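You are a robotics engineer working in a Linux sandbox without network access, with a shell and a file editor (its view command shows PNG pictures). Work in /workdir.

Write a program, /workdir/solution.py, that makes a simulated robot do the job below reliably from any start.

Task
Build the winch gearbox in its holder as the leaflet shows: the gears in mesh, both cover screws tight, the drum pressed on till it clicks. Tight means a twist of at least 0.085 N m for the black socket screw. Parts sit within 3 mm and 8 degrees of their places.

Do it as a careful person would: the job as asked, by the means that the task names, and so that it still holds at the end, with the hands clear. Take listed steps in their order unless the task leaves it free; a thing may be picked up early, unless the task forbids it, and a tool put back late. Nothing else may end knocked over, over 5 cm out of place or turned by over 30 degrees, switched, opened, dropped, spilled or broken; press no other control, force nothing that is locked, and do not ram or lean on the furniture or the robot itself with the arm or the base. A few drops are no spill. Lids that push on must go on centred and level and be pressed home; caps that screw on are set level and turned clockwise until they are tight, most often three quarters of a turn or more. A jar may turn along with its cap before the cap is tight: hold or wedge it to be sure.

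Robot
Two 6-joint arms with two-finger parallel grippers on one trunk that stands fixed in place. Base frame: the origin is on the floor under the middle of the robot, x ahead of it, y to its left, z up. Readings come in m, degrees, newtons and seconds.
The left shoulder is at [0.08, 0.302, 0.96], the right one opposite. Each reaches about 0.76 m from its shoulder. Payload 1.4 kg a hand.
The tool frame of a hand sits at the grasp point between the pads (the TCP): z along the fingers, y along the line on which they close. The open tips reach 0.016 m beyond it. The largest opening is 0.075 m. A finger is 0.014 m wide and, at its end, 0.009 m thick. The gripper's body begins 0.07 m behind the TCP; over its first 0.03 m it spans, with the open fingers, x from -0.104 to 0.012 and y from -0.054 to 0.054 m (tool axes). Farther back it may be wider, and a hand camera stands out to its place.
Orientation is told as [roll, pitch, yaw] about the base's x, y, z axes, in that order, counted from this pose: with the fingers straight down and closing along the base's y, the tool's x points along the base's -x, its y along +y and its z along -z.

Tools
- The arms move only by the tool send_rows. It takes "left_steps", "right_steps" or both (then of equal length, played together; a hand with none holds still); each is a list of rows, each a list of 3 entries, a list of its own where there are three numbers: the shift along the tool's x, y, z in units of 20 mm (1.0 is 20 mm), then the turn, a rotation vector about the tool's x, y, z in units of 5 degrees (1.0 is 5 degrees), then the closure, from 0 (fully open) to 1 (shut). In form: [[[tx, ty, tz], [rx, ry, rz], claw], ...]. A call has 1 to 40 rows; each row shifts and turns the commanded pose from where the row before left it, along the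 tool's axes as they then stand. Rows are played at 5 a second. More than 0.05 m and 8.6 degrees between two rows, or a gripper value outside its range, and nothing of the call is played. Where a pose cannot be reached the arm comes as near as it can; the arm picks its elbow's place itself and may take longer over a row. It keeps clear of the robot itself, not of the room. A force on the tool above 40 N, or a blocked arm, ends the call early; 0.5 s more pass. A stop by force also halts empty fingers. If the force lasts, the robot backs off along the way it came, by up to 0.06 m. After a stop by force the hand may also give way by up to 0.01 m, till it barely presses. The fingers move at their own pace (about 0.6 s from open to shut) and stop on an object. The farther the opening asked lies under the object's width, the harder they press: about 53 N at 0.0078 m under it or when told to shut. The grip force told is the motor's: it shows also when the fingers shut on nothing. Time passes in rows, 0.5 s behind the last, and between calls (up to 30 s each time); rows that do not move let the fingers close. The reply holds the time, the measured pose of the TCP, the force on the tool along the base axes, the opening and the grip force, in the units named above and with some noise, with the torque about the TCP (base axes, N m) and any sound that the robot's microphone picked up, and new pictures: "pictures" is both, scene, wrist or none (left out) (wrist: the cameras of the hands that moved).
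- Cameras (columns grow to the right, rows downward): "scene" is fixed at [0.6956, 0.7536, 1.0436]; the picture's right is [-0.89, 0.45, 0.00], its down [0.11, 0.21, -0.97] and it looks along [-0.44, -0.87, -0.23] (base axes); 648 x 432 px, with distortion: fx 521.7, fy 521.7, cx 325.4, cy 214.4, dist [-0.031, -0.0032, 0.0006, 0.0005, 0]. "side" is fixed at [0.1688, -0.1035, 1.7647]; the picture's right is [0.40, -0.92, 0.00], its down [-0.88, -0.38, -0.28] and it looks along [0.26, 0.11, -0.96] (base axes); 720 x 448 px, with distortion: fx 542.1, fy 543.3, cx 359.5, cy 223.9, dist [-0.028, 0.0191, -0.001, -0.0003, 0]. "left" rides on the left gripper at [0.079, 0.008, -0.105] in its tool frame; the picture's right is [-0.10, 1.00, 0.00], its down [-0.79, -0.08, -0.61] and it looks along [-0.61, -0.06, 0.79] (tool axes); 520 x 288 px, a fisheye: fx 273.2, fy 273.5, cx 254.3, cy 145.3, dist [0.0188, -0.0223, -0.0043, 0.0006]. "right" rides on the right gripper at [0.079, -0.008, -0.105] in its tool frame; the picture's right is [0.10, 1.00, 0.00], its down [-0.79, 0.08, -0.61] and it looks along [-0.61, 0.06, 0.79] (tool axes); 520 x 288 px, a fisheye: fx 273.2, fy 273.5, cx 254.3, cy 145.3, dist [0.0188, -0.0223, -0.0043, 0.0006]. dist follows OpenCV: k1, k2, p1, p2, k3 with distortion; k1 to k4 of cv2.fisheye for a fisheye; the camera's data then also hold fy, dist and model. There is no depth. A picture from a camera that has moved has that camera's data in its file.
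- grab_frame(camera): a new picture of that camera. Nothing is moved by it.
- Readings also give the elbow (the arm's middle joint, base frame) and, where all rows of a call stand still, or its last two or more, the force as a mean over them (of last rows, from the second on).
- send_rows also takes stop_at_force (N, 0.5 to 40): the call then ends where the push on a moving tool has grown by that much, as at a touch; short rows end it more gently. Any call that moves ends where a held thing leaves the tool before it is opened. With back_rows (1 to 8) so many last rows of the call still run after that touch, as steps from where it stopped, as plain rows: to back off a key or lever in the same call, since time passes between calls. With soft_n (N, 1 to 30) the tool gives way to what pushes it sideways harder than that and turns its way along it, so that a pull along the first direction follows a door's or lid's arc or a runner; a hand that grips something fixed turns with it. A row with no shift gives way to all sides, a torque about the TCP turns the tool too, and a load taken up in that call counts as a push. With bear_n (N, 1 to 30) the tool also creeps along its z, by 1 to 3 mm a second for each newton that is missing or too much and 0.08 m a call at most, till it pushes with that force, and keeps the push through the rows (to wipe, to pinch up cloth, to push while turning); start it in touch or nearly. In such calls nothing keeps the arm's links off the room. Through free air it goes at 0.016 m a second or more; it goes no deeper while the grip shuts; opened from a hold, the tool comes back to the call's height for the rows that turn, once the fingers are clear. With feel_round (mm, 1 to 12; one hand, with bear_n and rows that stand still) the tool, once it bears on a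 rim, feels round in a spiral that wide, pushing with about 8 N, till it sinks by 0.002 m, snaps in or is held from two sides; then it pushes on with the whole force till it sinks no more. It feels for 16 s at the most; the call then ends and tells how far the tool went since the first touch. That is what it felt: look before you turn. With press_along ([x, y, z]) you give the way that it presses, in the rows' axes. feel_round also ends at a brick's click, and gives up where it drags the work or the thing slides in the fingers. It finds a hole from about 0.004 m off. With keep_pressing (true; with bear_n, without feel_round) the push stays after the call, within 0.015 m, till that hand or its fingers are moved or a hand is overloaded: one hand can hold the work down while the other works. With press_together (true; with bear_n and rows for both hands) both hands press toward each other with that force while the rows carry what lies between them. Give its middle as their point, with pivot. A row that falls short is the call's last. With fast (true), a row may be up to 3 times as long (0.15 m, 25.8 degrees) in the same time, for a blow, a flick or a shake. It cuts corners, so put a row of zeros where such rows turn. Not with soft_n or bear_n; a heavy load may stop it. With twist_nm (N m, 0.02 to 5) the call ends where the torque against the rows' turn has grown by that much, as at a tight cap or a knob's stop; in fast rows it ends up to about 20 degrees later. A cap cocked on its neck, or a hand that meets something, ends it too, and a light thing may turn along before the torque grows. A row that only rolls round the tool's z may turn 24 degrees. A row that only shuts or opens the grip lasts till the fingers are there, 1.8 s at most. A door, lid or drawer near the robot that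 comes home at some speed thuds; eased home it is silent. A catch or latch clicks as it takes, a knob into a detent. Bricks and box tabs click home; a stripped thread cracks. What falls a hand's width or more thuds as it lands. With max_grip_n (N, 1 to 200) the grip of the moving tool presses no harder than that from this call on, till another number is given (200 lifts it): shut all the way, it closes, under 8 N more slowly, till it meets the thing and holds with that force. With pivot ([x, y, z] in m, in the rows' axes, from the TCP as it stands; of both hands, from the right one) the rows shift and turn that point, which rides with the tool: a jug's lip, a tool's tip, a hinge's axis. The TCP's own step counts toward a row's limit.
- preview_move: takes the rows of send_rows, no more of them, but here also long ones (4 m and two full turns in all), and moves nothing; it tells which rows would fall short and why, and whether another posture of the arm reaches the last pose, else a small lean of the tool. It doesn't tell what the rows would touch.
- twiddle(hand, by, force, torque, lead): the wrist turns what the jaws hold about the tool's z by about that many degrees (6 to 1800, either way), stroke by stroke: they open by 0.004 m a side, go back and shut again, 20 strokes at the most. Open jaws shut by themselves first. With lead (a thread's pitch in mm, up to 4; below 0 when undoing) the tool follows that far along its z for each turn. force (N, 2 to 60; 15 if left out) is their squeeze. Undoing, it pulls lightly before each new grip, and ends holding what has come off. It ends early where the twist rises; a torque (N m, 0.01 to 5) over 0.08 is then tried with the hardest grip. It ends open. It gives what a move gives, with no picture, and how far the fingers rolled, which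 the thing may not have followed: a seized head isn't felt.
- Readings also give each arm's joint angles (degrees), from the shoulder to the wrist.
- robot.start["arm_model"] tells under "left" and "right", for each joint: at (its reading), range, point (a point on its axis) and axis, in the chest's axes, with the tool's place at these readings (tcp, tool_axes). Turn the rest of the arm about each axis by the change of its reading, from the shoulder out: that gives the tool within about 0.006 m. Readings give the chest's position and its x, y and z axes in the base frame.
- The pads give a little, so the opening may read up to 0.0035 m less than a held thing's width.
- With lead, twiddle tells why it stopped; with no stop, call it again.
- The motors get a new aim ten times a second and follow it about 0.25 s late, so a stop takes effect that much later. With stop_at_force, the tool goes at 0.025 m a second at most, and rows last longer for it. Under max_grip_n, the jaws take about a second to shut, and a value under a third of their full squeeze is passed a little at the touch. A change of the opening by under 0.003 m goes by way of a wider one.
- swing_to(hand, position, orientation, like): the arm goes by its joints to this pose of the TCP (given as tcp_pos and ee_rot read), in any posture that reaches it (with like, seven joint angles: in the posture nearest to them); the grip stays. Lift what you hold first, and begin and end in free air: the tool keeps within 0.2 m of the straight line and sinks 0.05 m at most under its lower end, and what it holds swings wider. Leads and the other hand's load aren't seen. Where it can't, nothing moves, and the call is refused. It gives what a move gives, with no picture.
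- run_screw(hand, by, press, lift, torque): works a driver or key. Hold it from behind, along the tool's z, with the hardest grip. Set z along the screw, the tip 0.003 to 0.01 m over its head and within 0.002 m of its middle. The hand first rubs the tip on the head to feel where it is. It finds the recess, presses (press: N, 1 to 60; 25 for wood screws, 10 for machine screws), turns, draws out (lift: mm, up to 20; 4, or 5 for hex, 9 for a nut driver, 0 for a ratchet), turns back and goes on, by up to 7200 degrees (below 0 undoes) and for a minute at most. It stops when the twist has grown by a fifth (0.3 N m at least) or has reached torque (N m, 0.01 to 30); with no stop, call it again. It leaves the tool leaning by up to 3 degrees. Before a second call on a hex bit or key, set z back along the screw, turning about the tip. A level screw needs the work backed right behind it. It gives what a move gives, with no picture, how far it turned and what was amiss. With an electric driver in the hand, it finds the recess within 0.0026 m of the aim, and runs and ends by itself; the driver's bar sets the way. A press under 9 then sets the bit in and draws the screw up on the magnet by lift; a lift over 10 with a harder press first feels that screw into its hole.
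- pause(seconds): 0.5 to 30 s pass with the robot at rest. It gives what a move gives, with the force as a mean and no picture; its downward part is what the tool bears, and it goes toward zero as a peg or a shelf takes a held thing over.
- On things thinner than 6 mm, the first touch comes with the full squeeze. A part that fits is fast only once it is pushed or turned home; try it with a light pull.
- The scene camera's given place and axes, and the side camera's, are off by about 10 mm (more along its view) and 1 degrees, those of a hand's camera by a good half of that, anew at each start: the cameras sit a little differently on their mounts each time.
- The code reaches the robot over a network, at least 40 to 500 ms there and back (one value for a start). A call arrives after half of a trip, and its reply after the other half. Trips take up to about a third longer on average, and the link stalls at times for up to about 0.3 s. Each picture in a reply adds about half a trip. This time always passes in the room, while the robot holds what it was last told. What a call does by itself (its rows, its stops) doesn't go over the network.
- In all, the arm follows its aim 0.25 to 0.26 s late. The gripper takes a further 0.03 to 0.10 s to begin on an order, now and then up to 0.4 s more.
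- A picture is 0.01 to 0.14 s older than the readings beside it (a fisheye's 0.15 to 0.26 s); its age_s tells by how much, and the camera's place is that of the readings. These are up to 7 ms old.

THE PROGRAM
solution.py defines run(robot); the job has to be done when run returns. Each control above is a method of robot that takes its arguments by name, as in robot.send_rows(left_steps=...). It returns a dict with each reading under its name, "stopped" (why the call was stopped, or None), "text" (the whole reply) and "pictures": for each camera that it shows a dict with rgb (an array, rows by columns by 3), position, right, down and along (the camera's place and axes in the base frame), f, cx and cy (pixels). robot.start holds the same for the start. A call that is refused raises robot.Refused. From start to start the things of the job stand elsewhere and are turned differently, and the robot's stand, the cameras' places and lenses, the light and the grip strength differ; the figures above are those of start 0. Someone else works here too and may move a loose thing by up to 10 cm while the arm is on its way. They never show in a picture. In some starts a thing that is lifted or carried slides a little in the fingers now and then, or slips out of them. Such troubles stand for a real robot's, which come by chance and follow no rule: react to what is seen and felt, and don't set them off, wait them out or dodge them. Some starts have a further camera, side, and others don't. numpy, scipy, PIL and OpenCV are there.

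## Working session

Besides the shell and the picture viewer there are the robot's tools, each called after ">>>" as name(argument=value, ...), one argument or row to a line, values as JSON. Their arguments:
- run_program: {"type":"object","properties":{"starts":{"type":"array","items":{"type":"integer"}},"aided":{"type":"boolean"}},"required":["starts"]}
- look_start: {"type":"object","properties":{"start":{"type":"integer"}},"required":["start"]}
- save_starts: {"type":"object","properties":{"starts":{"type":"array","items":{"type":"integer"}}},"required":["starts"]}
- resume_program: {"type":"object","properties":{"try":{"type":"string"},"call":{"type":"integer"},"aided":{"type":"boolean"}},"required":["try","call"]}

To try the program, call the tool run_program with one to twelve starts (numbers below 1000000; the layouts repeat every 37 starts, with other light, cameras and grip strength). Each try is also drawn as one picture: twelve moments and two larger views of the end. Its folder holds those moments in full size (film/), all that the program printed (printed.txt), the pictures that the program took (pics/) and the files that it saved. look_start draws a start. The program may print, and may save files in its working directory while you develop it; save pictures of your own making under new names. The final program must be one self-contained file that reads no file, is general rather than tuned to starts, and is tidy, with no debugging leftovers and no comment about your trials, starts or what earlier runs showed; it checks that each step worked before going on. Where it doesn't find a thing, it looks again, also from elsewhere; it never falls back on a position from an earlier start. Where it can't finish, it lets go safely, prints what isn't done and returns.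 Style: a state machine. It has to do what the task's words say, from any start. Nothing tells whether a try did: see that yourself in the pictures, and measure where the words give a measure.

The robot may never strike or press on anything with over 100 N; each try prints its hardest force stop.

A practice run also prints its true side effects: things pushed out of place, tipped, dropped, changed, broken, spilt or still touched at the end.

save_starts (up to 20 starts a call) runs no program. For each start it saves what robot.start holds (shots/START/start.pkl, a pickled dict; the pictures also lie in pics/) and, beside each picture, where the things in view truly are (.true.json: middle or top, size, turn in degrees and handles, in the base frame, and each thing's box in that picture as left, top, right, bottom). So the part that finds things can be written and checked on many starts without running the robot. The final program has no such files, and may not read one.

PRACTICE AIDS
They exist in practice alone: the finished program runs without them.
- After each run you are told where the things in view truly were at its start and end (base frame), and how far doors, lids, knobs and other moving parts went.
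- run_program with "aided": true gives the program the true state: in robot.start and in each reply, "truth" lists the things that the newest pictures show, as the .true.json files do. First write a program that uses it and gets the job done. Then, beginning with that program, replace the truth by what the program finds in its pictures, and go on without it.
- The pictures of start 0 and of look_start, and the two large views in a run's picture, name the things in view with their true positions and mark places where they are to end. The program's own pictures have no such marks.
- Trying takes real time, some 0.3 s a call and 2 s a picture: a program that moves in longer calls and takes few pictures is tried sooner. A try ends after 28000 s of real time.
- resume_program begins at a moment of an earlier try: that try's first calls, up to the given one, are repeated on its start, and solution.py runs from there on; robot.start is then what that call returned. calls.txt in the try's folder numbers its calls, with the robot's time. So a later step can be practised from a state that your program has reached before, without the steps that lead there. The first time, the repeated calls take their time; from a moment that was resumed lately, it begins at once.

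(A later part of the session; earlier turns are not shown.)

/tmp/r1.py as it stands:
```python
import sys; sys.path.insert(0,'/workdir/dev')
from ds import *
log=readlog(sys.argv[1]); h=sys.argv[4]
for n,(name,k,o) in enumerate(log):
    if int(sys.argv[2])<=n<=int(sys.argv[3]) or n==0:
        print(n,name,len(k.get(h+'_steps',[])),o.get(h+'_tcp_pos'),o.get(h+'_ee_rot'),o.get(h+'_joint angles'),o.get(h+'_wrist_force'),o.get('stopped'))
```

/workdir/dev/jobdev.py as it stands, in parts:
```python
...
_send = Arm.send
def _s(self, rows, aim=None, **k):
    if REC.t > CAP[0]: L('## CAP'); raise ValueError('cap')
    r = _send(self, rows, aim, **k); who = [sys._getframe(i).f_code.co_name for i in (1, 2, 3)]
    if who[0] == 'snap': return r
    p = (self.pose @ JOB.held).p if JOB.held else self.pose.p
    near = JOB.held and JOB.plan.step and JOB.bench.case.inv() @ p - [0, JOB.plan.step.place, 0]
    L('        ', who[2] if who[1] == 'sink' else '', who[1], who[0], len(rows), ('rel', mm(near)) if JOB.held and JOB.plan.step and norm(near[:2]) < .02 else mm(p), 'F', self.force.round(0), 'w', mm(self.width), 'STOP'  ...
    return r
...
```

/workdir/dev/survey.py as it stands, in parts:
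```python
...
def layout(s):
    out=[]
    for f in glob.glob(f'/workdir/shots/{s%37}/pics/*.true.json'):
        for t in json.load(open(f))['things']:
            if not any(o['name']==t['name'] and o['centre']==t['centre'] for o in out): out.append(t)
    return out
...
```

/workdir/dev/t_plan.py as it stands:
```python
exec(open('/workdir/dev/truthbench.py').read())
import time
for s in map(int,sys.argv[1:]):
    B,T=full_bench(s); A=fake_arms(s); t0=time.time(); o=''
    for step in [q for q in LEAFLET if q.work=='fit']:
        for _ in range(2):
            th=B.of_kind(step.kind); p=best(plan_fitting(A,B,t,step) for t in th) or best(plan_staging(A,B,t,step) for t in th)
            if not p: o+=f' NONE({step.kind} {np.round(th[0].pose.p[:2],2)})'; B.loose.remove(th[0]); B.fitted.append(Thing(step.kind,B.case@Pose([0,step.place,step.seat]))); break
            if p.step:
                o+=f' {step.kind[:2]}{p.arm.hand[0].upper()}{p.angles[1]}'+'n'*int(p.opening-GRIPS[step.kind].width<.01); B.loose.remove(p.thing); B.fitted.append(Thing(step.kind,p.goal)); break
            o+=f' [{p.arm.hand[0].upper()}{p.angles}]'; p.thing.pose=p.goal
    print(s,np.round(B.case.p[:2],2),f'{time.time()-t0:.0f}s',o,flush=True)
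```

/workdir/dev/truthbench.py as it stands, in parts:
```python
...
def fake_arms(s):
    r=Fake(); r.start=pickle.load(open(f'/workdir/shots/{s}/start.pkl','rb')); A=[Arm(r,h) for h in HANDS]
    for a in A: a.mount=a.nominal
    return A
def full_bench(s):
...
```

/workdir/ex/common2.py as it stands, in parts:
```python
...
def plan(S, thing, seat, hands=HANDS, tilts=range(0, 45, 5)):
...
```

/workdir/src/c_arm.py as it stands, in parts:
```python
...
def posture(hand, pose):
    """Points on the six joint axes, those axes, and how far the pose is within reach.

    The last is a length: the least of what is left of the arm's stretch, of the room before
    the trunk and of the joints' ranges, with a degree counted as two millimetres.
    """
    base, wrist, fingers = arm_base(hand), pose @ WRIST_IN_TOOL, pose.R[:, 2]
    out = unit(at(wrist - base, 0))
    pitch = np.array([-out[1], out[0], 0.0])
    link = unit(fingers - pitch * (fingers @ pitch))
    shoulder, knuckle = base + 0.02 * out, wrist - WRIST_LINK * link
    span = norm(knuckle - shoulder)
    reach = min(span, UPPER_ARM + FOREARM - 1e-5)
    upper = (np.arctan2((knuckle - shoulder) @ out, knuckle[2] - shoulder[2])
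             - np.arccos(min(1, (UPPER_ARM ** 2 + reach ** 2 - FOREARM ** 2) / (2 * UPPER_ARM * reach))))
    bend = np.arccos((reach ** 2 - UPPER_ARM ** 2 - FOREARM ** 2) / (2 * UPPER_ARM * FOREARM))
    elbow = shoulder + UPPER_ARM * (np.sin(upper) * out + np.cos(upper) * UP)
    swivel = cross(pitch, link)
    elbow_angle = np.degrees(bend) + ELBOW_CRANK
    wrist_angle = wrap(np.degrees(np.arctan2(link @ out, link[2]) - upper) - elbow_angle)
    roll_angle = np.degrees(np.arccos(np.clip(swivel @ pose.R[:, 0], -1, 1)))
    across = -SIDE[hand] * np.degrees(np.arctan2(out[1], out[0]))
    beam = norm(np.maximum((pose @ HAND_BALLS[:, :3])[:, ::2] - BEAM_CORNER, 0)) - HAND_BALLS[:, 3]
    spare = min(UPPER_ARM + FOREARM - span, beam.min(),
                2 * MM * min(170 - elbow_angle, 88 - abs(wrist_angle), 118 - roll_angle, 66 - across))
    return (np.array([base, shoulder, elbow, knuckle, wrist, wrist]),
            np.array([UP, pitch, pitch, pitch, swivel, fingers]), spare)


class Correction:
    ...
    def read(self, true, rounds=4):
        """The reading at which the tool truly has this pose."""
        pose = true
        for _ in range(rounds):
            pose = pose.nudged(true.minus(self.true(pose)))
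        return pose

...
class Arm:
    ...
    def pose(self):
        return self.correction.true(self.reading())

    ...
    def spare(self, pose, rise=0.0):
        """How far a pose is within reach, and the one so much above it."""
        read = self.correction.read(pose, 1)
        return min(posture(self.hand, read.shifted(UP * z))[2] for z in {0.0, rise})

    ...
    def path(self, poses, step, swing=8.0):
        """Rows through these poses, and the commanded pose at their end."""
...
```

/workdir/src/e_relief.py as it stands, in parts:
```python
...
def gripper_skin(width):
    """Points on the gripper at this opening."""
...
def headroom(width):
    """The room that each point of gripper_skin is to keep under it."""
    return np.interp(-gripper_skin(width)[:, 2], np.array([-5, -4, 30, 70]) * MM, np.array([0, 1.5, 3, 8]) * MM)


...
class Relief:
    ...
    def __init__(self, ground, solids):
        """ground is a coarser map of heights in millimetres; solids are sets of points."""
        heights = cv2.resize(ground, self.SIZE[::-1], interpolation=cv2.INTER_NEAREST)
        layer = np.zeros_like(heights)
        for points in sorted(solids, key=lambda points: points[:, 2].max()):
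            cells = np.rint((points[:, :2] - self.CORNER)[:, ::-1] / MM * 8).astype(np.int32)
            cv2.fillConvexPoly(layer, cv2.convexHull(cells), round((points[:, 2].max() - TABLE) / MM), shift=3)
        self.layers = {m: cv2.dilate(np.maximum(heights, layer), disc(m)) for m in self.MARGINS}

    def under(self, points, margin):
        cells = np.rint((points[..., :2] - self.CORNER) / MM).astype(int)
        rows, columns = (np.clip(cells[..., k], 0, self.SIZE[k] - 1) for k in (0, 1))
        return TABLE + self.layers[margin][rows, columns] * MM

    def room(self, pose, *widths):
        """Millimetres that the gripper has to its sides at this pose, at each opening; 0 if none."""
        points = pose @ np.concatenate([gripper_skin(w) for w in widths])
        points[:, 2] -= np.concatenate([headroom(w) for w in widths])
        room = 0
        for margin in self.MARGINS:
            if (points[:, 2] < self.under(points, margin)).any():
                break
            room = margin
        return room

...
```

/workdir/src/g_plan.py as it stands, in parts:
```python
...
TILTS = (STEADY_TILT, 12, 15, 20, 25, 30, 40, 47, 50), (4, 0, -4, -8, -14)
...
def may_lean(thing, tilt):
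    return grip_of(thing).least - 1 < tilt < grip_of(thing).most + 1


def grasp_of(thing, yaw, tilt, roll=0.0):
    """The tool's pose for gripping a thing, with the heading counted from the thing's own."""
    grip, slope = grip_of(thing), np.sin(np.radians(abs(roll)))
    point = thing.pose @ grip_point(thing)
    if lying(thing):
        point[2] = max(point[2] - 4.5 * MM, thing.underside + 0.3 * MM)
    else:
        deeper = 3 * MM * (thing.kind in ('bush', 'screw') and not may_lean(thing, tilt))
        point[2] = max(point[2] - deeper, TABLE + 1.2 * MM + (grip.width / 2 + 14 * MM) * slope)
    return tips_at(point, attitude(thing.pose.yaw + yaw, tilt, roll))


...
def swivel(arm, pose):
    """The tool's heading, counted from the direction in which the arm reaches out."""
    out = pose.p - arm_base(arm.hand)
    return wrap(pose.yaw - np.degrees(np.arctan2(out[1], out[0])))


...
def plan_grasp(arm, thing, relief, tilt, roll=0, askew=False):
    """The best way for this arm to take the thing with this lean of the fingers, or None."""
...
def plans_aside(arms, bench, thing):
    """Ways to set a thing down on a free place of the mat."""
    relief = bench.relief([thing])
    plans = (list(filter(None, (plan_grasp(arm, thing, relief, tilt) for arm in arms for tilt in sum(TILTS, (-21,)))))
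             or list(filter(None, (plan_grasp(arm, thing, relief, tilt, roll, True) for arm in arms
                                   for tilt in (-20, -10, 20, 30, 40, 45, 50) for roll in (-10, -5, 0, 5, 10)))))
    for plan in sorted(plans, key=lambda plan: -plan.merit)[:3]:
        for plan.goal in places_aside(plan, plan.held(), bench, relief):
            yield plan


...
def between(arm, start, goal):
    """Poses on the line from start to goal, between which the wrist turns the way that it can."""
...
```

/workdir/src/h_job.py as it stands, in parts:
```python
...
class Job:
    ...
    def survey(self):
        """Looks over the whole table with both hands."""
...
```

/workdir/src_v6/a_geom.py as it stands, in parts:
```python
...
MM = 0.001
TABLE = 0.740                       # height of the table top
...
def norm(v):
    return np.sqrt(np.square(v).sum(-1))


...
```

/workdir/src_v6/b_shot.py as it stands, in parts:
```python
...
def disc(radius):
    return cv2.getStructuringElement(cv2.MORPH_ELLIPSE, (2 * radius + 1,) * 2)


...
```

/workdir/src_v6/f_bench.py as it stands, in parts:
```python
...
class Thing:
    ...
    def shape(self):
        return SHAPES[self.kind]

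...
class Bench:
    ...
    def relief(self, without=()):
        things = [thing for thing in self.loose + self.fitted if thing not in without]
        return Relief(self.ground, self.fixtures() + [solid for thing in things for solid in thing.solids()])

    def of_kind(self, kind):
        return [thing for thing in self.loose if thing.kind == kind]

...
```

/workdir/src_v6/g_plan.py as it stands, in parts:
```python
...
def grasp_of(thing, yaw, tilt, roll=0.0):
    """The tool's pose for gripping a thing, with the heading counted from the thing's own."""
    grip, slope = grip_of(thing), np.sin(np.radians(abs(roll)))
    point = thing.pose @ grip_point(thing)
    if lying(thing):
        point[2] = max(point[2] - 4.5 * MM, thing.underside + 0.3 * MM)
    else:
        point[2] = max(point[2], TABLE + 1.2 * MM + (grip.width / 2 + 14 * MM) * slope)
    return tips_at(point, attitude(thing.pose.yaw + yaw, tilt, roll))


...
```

```bash
cd /workdir && sed -i 's/88 - abs(wrist_angle)/87 - abs(wrist_angle)/' src/c_arm.py && sed -i 's/def _s(self, rows, aim=None, \*\*k):/def _s(self, rows, aim, **k):/' dev/jobdev.py && (timeout 560 python3 dev/t_plan.py 3 4 15 16 17 22 25 27 33 > /tmp/p1.txt 2>&1 &  (timeout 200 python3 dev/mock.py 25 1 ex/none.py; timeout 300 python3 dev/t_plan.py 5 9 10 11 28 35 ) > /tmp/p2.txt 2>&1; wait); cat /tmp/p1.txt /tmp/p2.txt; cat dev/truthbench.py
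```

```text
3 [0.38 0.05] 12s  buL0 buL-8 buL25 shL8 shL8 loL12 spR12 orR8 piL15 blL4 [R(90, 30, 0)] coR8 scL8 scL8 drR8
4 [0.42 0.01] 15s  buL0 buL25 [R(60, 47, 0)] buL8 shL8 shL8 loL15 spR12 orR8 piL15 blR8 [R(70, 40, 0)] coR8 scR15 scR8 drR8
15 [ 0.38 -0.05] 21s  buL0 buL12 NONE(bush [ 0.63 -0.04]) shR47 shL15 loL25 spL12 orR0 piR0 blR4 coR0 scR8 [L(-24, 40, 0)] scL15 drR4
16 [0.38 0.05] 23s  buL0 buL12 [L(24, 40, 0)] buL8 shL8 shL8 loL12 spR12 orR8 piL15 blR8 [L(-90, 47, 0)] coL15 scL8 [R(42, 50, 5)] scL12 drL4
17 [ 0.43 -0.1 ] 23s  buL8 buR8 buR12 shR40 shL25 loR30 [L(-12, 20, 0)] spR12 orR4 piR8 [R(0, 40, 0)] blR0 coR8 scR8 scR8 [L(-54, 50, 5)] drR4
22 [0.43 0.05] 15s  buL0 buR15 buL25 shL12 shL15 loL15 spL0 orR15 piL15 blR12 [L(-90, 47, 0)] coL15 scL8 scL4 drR15
25 [0.48 0.1 ] 14s  buL0 buL8 buL20 shL40 shL40 loL40 spL12 orL8 [L(0, 30, 0)] piL15 blL-4 [R(75, 45, 0)] coL-4 scL8 scR25 drL8
27 [ 0.31 -0.1 ] 14s  buL4 buR8 buL12 shR25 shR30 loR25 spR8 orR0 [R(24, 40, 0)] piR0 blR-4 coR-4 scR8 scR8 drR-4
33 [0.38 0.  ] 13s  buL0 buR8 buL8 shL20 shL25 loL25 spR8 orR4 piL15 blL8 [L(-90, 50, 0)] coR8 scL8 scR8 drR4
sim 859 calls 271 real 16 left 0
5 [0.38 0.02] 17s  buL0 buL12 buL8 shL12 shL15 loL20 spL12 orR4 [R(24, 40, 0)] piL15 blL4 coR8 scL-4 [R(24, 40, 0)] scR8 drR4
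9 [ 0.33 -0.13] 16s  buL0 buR8 buR25 shR25 shL8 loR25 spR8 orR0 [L(-24, 25, 0)] piR8 blR-4 coR-4 scR8 scR20 drR-4
10 [0.33 0.05] 23s  buL0 buR8 buR12 shL8 shL8 loL8 spL12 orR4 piL15 blR4 coR8 scL8 scR8 [R(72, 50, 5)] drL0
11 [0.38 0.05] 15s  buL0 buL12 buL4 shL8 shL8 loL12 spL12 orR8 piL15 blR8 coR15 scL8 scL8 [L(0, 40, 0)] drL4
28 [0.28 0.09] 15s  buL-4 buL8 buL8 shL4 shL8 loL8 spL8 [L(36, -21, 0)] orL-4 piR8 blL15 coR8 scL8 scR15 drL-4
35 [0.26 0.07] 18s  buL0 buL25 [R(60, -8, 0)] buL8 shL8 shL8 loL8 spL15 orL0 piL15 [R(0, -21, 0)] blL0 coR8 scR-4 scL25 [R(168, 50, 0)] drL-4
exec(open('/workdir/dev/survey.py').read())
WANT=[s.kind for s in LEAFLET]
def truth_bench(s):
    T=layout(s); B=Bench(); B.mat[:]=True
    for t in T:
        n=t['name']; c=np.array(t['centre']); k=KINDS.get(n)
        if 'case' in n: B.case=Pose(at(c,TABLE),spin(t['yaw']+90))
        elif 'parts block' in n: B.block=Pose(at(c,TABLE),spin(t['yaw']+90))
        elif 'gearbox cover' in n: B.rest=Pose(at(c,TABLE),spin(t['yaw']+90)); B.loose.append(Thing('cover',B.rest.shifted(UP*REST_TOP)))
        elif k: B.loose.append(Thing(k,Pose(at(c,TABLE+HOLE_FLOOR if 'shaft' in k else .756 if c[2]>.76 else TABLE))))
        elif 'feeder' in n and 'size' in t:
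            m=(abs((CELLS-at(c,0))@spin(t['yaw']))[...,:2]<np.array(t['size'][:2])/2+.015).all(-1); B.ground[m]=80
    return B,T
def fake_arms(s):
    r=Fake(); r.start=pickle.load(open(f'/workdir/shots/{s}/start.pkl','rb')); A=[Arm(r,h) for h in HANDS]
    for a in A: a.mount=a.nominal
    return A
def full_bench(s):
    B,T=truth_bench(s)
    if B.case is None:
        p=pickle.load(open(f'/workdir/shots/{s}/start.pkl','rb'))['pictures']['scene']; r,g,b=p['rgb'].astype(float).transpose(2,0,1)
        m=grown(grown((b>1.45*g)&(r>1.1*g)&(b>1.15*r),-1),1); _,_,st,c=cv2.connectedComponentsWithStats(np.uint8(m)); best_=None
        for k in np.argsort(-st[1:,4])+1:
            d=np.array(p['along'])+np.array(p['right'])*(c[k][0]-p['cx'])/p['f']+np.array(p['down'])*(c[k][1]-p['cy'])/p['f']; q=p['position']+d*(.762-p['position'][2])/d[2]
            if .25<q[0]<.52 and abs(q[1])<.16: break
        B.case=Pose(at(q,TABLE))
    sh=sorted(B.of_kind('short shaft'),key=lambda t:norm(t.pose.p-B.of_kind('long shaft')[0].pose.p)); u=unit(sh[1].pose.p-B.of_kind('long shaft')[0].pose.p)
    B.block=Pose(at(sh[1].pose.p-u*.085,TABLE),spin(np.degrees(np.arctan2(-u[0],u[1]))))
    d=CELLS-B.case.p; B.mat=(d[...,0]>-.11)&(d[...,0]<.25)&(abs(d[...,1])<.25)
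    return B,T
```

```bash
cd /workdir && cat > /tmp/x15.py <<'E'
exec(open('/workdir/dev/truthbench.py').read())
s=int(sys.argv[1]); kind=sys.argv[2]; B,T=full_bench(s); A=fake_arms(s)
th=min(B.of_kind(kind),key=lambda t:norm(t.pose.p[:2]-eval(sys.argv[3]))); rel=B.relief([th]); print(th.pose.p, B.case.p)
out=[]
for arm in A:
  for tilt in (0,10,20,30,35,40,45,50):
    for roll in range(-30,31,5):
      for yaw in range(-180,180,6):
        g=grasp_of(th,yaw,tilt,roll)
        if abs(swivel(arm,g))>125 or posture(arm.hand,g)[2]<-0.002: continue
        sp=arm.spare(g,0.02); room=rel.room(g,.017,.025)
        if room: out.append((min(sp/MM,16)+2*min(room,5)-.4*abs(roll),arm.hand,yaw,tilt,roll,round(sp/MM,1),round(arm.spare(g)/MM,1),room))
for o in sorted(out)[::-1][:14]: print(o)
E
python3 /tmp/x15.py 15 bush "(.628,-.039)"; python3 /tmp/x15.py 18 bush "(.71,.07)"; python3 - <<'E'
exec(open('/workdir/dev/survey.py').read())
for t in layout(18): print(t['name'],t['centre'],t['yaw'])
E
```

```text
[ 0.628 -0.039  0.74 ] [ 0.38 -0.05  0.74]
(14.0, 'left', -12, 45, -30, np.float64(42.9), np.float64(42.9), 5)
(14.0, 'left', -12, 40, -30, np.float64(26.5), np.float64(26.8), 8)
(np.float64(11.484798022654676), 'left', 6, 30, -30, np.float64(13.5), np.float64(14.4), 5)
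(np.float64(11.025987419250097), 'left', -18, 40, -25, np.float64(15.0), np.float64(15.7), 3)
(10.0, 'left', -6, 35, -30, np.float64(16.8), np.float64(17.5), 3)
(10.0, 'left', -12, 40, -25, np.float64(21.7), np.float64(22.3), 2)
(10.0, 'left', -18, 45, -20, np.float64(29.7), np.float64(30.1), 1)
(np.float64(9.705971816315941), 'right', -48, 0, 30, np.float64(11.7), np.float64(13.0), 5)
(8.0, 'left', -6, 40, -30, np.float64(33.4), np.float64(33.7), 2)
(np.float64(7.754210584097535), 'right', 12, 30, 30, np.float64(13.8), np.float64(14.9), 3)
(np.float64(6.711932004416667), 'left', -12, 35, -30, np.float64(8.7), np.float64(9.4), 8)
(np.float64(5.84796521776954), 'left', -18, 40, -20, np.float64(11.8), np.float64(12.7), 1)
(np.float64(5.390561013700282), 'left', 72, 0, -30, np.float64(7.4), np.float64(8.6), 8)
(np.float64(5.0395683457092915), 'left', 0, 30, -30, np.float64(7.0), np.float64(8.0), 5)
[0.711 0.07  0.74 ] [ 0.48 -0.05  0.74]
(np.float64(-7.363370259768848), 'left', -12, 45, -25, np.float64(-1.4), np.float64(-1.1), 2)
bronze bush [0.454, 0.285, 0.747] 2.0
short steel shaft [0.643, 0.152, 0.769] -89.0
bronze bush [0.385, 0.02, 0.747] 90.0
short steel shaft [0.644, 0.118, 0.769] -89.0
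bronze bush [0.711, 0.07, 0.747] -155.0
long steel shaft [0.644, 0.084, 0.777] -89.0
black spacer [0.423, 0.074, 0.744] -149.0
orange double gear [0.498, 0.099, 0.749] 178.0
white pinion [0.388, -0.146, 0.749] -93.0
blue output gear [0.427, -0.207, 0.744] 25.0
clear gearbox cover [0.683, -0.159, 0.753] -65.0
black socket screw [0.583, -0.286, 0.748] 43.0
black socket screw [0.52, 0.147, 0.748] -3.0
red winch drum [0.516, -0.23, 0.751] 41.0
purple gearbox case [0.48, -0.05, 0.763] -90.0
address label [0.596, 0.34, 0.815] -90.0
```

```bash
cd /workdir && cat > /tmp/ed2.py <<'E'
import sys; sys.path.insert(0,'/workdir/dev'); from ed import *
G='src/g_plan.py'
sub(G,'''        deeper = 3 * MM * (thing.kind in ('bush', 'screw') and not may_lean(thing, tilt))
        point[2] = max(point[2] - deeper, TABLE''','''        point[2] = max(point[2], TABLE''')
E
python3 /tmp/ed2.py; python3 /tmp/x15.py 15 bush "(.628,-.039)" | head -8;  (timeout 560 python3 dev/t_plan.py 15 16 > /tmp/p1.txt 2>&1 &  timeout 300 python3 dev/t_plan.py 21 17 > /tmp/p2.txt 2>&1; wait); cat /tmp/p1.txt /tmp/p2.txt
```

```text
[ 0.628 -0.039  0.74 ] [ 0.38 -0.05  0.74]
(14.0, 'left', -12, 45, -30, np.float64(42.9), np.float64(42.9), 5)
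(14.0, 'left', -12, 40, -30, np.float64(26.5), np.float64(26.8), 8)
(np.float64(11.484798022654676), 'left', 6, 30, -30, np.float64(13.5), np.float64(14.4), 5)
(np.float64(11.025987419250097), 'left', -18, 40, -25, np.float64(15.0), np.float64(15.7), 3)
(10.0, 'left', -6, 35, -30, np.float64(16.8), np.float64(17.5), 3)
(10.0, 'left', -12, 40, -25, np.float64(21.7), np.float64(22.3), 2)
(10.0, 'left', -18, 45, -20, np.float64(29.7), np.float64(30.1), 1)
15 [ 0.38 -0.05] 18s  buL0 buL12 NONE(bush [ 0.63 -0.04]) shR47 shL15 loL25 spL12 orR0 piR0 blR4 coR0 scR8 [L(-24, 40, 0)] scL15 drR4
16 [0.38 0.05] 16s  buL0 buL12 [R(24, 40, 0)] buL12 shL8 shL8 loL12 spR12 orR8 piL15 blR8 [L(-90, 47, 0)] coL15 scL8 [R(36, 50, 10)] scL8 drL4
21 [0.38 0.  ] 16s  buL0 buL25 [R(48, 40, 10)] buL8 shL8 shL12 loL15 spL12 orL4 piL15 blR4 coR12 scR8 scL20 drR4
17 [ 0.43 -0.1 ] 17s  buL8 buR8 buR12 shR40 shL25 loR30 [L(-12, 20, 0)] spR12 orR4 piR8 [R(0, 40, 0)] blR0 coR8 scR8 scR8 [L(-54, 50, 5)] drR4
```

```bash
cd /workdir && sed -i 's/for roll in range(-30,31,5)/for roll in range(-20,21,5)/; s/if room: out/if room and sp>0: out/' /tmp/x15.py && python3 /tmp/x15.py 15 bush "(.628,-.039)" | sed 's/np.float64//g'; python3 - <<'E'
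import cv2,numpy as np
im=cv2.imread('runs/037_start15/film.png'); print(im.shape)
h,w=im.shape[:2]
cv2.imwrite('v/a.png',cv2.resize(im[int(h*.55):],None,fx=1000/w,fy=1000/w,interpolation=cv2.INTER_AREA))
E
```

```text
[ 0.628 -0.039  0.74 ] [ 0.38 -0.05  0.74]
(10.0, 'left', -18, 45, -20, (29.7), (30.1), 1)
((5.84796521776954), 'left', -18, 40, -20, (11.8), (12.7), 1)
(1000, 1280, 3)
```

View /workdir/v/a.png

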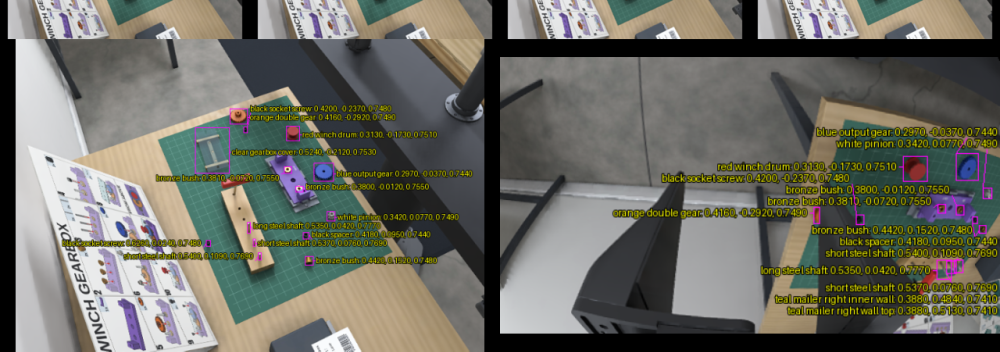

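```bash
cd /workdir && cat > /tmp/x15.py <<'E'
exec(open('/workdir/dev/truthbench.py').read())
s=int(sys.argv[1]); kind=sys.argv[2]; B,T=full_bench(s); A=fake_arms(s)
th=min(B.of_kind(kind),key=lambda t:norm(t.pose.p[:2]-eval(sys.argv[3]))); rel=B.relief([th]); print(th.pose.p, B.case.p)
out=[]
for arm in A:
  for tilt in (30,35,40,45,48,51):
    for roll in range(-15,16,5):
      for yaw in range(-120,120,3):
        g=grasp_of(th,yaw,tilt,roll)
        if abs(swivel(arm,g))>125 or posture(arm.hand,g)[2]<-0.02: continue
        sp=arm.spare(g,0.02); room=rel.room(g,.017,.025)
        if room: out.append((round(min(sp/MM,16)+min(room,5)-.2*abs(roll),1),arm.hand,yaw,tilt,roll,round(sp/MM,1),round(arm.spare(g)/MM,1),room))
for o in sorted(out)[::-1][:12]: print(o)
E
python3 /tmp/x15.py 15 bush "(.628,-.039)" | sed 's/np.float64//g'; grep -n "def attitude" -A8 src/a_geom.py; python3 /tmp/r1.py 037_start15 83 86 right
```

```text
[ 0.628 -0.039  0.74 ] [ 0.38 -0.05  0.74]
((-4.5), 'left', -84, 48, 10, (-3.5), (-2.7), 1)
((-9.2), 'left', -81, 48, 5, (-13.2), (-12.2), 5)
((-10.7), 'left', -87, 48, 10, (-9.7), (-8.8), 1)
((-10.8), 'right', 84, 51, 0, (-11.8), (-10.7), 1)
((-14.0), 'right', 90, 48, -5, (-15.0), (-13.8), 2)
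((-14.0), 'right', 84, 48, 0, (-17.0), (-15.7), 3)
((-15.7), 'left', -84, 48, 5, (-19.7), (-18.7), 8)
((-16.1), 'left', -81, 45, 5, (-20.1), (-18.9), 5)
((-17.0), 'left', -72, 40, 5, (-19.0), (-17.5), 3)
((-17.4), 'left', -90, 48, 10, (-16.4), (-15.4), 1)
((-18.0), 'right', 87, 51, 0, (-21.0), (-19.9), 3)
((-18.1), 'right', 78, 48, 5, (-18.1), (-16.9), 1)
68:def attitude(yaw, tilt, roll=0.0):
69-    """Tool axes: the fingers lean by tilt toward the heading yaw, and by roll to its left."""
70-    return spin(yaw) @ turn([np.radians(roll), 0, 0]) @ turn([0, -np.radians(tilt), 0]) @ FINGERS_DOWN
71-
72-
73-def at(xy, z):
74-    return np.array([xy[0], xy[1], z], float)
75-
76-
0 start 0 [0.3475, -0.1873, 0.9641] [0.3, -0.2, 0.3] [18.7, 17.0, 0.0, 88.6, 74.2, 89.7, 18.3] [0.0, -1.1, 0.1] None
83 send_rows 15 [0.6234, -0.0481, 0.7741] [-7.4, -49.7, 88.8] [16.0, 77.1, 0.0, 35.6, 38.8, 46.8, -57.9] [3.1, 0.5, 0.0] None
84 send_rows 1 [0.6232, -0.0481, 0.7738] [-7.3, -49.7, 88.7] [16.0, 77.1, 0.0, 35.7, 38.8, 46.8, -57.9] [1.9, 0.7, 0.2] None
85 send_rows 3 [0.6247, -0.0469, 0.7669] [-7.9, -50.1, 88.7] [16.1, 77.4, 0.0, 37.0, 36.3, 46.8, -57.1] [-8.8, -1.9, 0.6] None
86 send_rows 2 [0.6257, -0.0469, 0.768] [-8.1, -50.2, 88.9] [16.0, 77.5, 0.0, 36.6, 36.4, 46.8, -57.2] [-6.0, -1.6, 1.4] None
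```

```bash
cd /workdir && cat > /tmp/x16.py <<'E'
exec(open('/workdir/dev/truthbench.py').read())
B,T=full_bench(15); A=fake_arms(15); arm=A[1]
th=min(B.of_kind('bush'),key=lambda t:norm(t.pose.p[:2]-(.628,-.039))); rel=B.relief([th])
for yaw,tilt,roll in ((84,50,-5),(84,45,-10),(90,45,-10),(90,40,-15),(96,45,-15),(90,50,-10),(100,40,-15)):
    g=grasp_of(th,yaw,tilt,roll); sk=gripper_skin(.025); P=g@sk; gap=P[:,2]-rel.under(P,1); k=(gap-headroom(.025)).argmin()
    print(yaw,tilt,roll,'spare',round(arm.spare(g,.02)/MM,1),'gap',round(gap[k]/MM,1),'tool pt',np.round(sk[k]/MM),'world',np.round(P[k],3), rel.room(g,.017,.025))
E
python3 /tmp/x16.py
```

```text
84 50 -5 spare 3.8 gap 2.1 tool pt [-42.  54. -70.] world [ 0.563 -0.067  0.836] 0
84 45 -10 spare 13.6 gap -25.3 tool pt [-20.  40. -53.] world [ 0.574 -0.063  0.809] 0
90 45 -10 spare 0.6 gap -10.8 tool pt [-41.  40. -53.] world [ 0.575 -0.053  0.823] 0
90 40 -15 spare 14.2 gap -36.4 tool pt [-13.  40. -47.] world [ 0.574 -0.065  0.798] 0
96 45 -15 spare 5.2 gap -29.1 tool pt [-27.  40. -47.] world [ 0.574 -0.065  0.805] 0
90 50 -10 spare 5.2 gap -10.6 tool pt [-48.  40. -47.] world [ 0.575 -0.052  0.823] 0
100 40 -15 spare -5.0 gap -23.4 tool pt [-34.  40. -47.] world [ 0.573 -0.058  0.811] 0
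```

```bash
cd /workdir && cat > /tmp/ed3.py <<'E'
import sys; sys.path.insert(0,'/workdir/dev'); from ed import *
G,R='src/g_plan.py','src/e_relief.py'
between(G,"    plans = (list(filter(None, (plan_grasp(arm, thing, relief, tilt) for","    for plan in sorted(plans, key=lambda plan: -plan.merit)[:3]:",'''    straight = [(tilt,) for tilt in sum(TILTS, (-21,))]
    askew = list(itertools.product((-20, -10, 20, 30, 40, 45, 50), (-10, -5, 0, 5, 10), [True]))
    for around, ways in ((relief, straight), (relief, askew), (relief.daring(), askew)):
        plans = list(filter(None, (plan_grasp(arm, thing, around, *way) for arm in arms for way in ways)))
        if plans:
            break
''')
sub(R,'''disc(m)) for m in self.MARGINS}
''','''disc(m)) for m in self.MARGINS}
        self.caution = 1.0          # the share of the gripper's headroom that is kept

    def daring(self):
        relief = copy.copy(self)
        relief.caution = 0.15
        return relief
''')
sub(R,"points[:, 2] -= np.concatenate([headroom(w) for w in widths])","points[:, 2] -= self.caution * np.concatenate([headroom(w) for w in widths])")
E
python3 /tmp/ed3.py; (timeout 560 python3 dev/t_plan.py 15 18 > /tmp/p1.txt 2>&1 &  timeout 300 python3 dev/mock.py 15 1 ex/none.py > /tmp/p2.txt 2>&1; wait); cat /tmp/p1.txt /tmp/p2.txt; ./mk.sh "dev/jobdev.py ex/e23.py"
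```

```text
15 [ 0.38 -0.05] 16s  buL0 buL12 [R(84, 50, -5)] buR12 shR47 shL15 loL25 spL12 orR0 piR0 blR4 coR0 scR8 [L(-24, 40, 0)] scL15 drR4
18 [ 0.48 -0.05] 31s  NONE(bush [0.45 0.28]) buR8 NONE(bush [0.71 0.07]) shL40 shL40 loL40 spR15 [L(-24, 8, 0)] orR15 piR15 blR8 [R(-70, 50, 10)] [R(-90, 15, 0)] scL15 scR15 drR8
sim 891 calls 272 real 15 left 0
built
```

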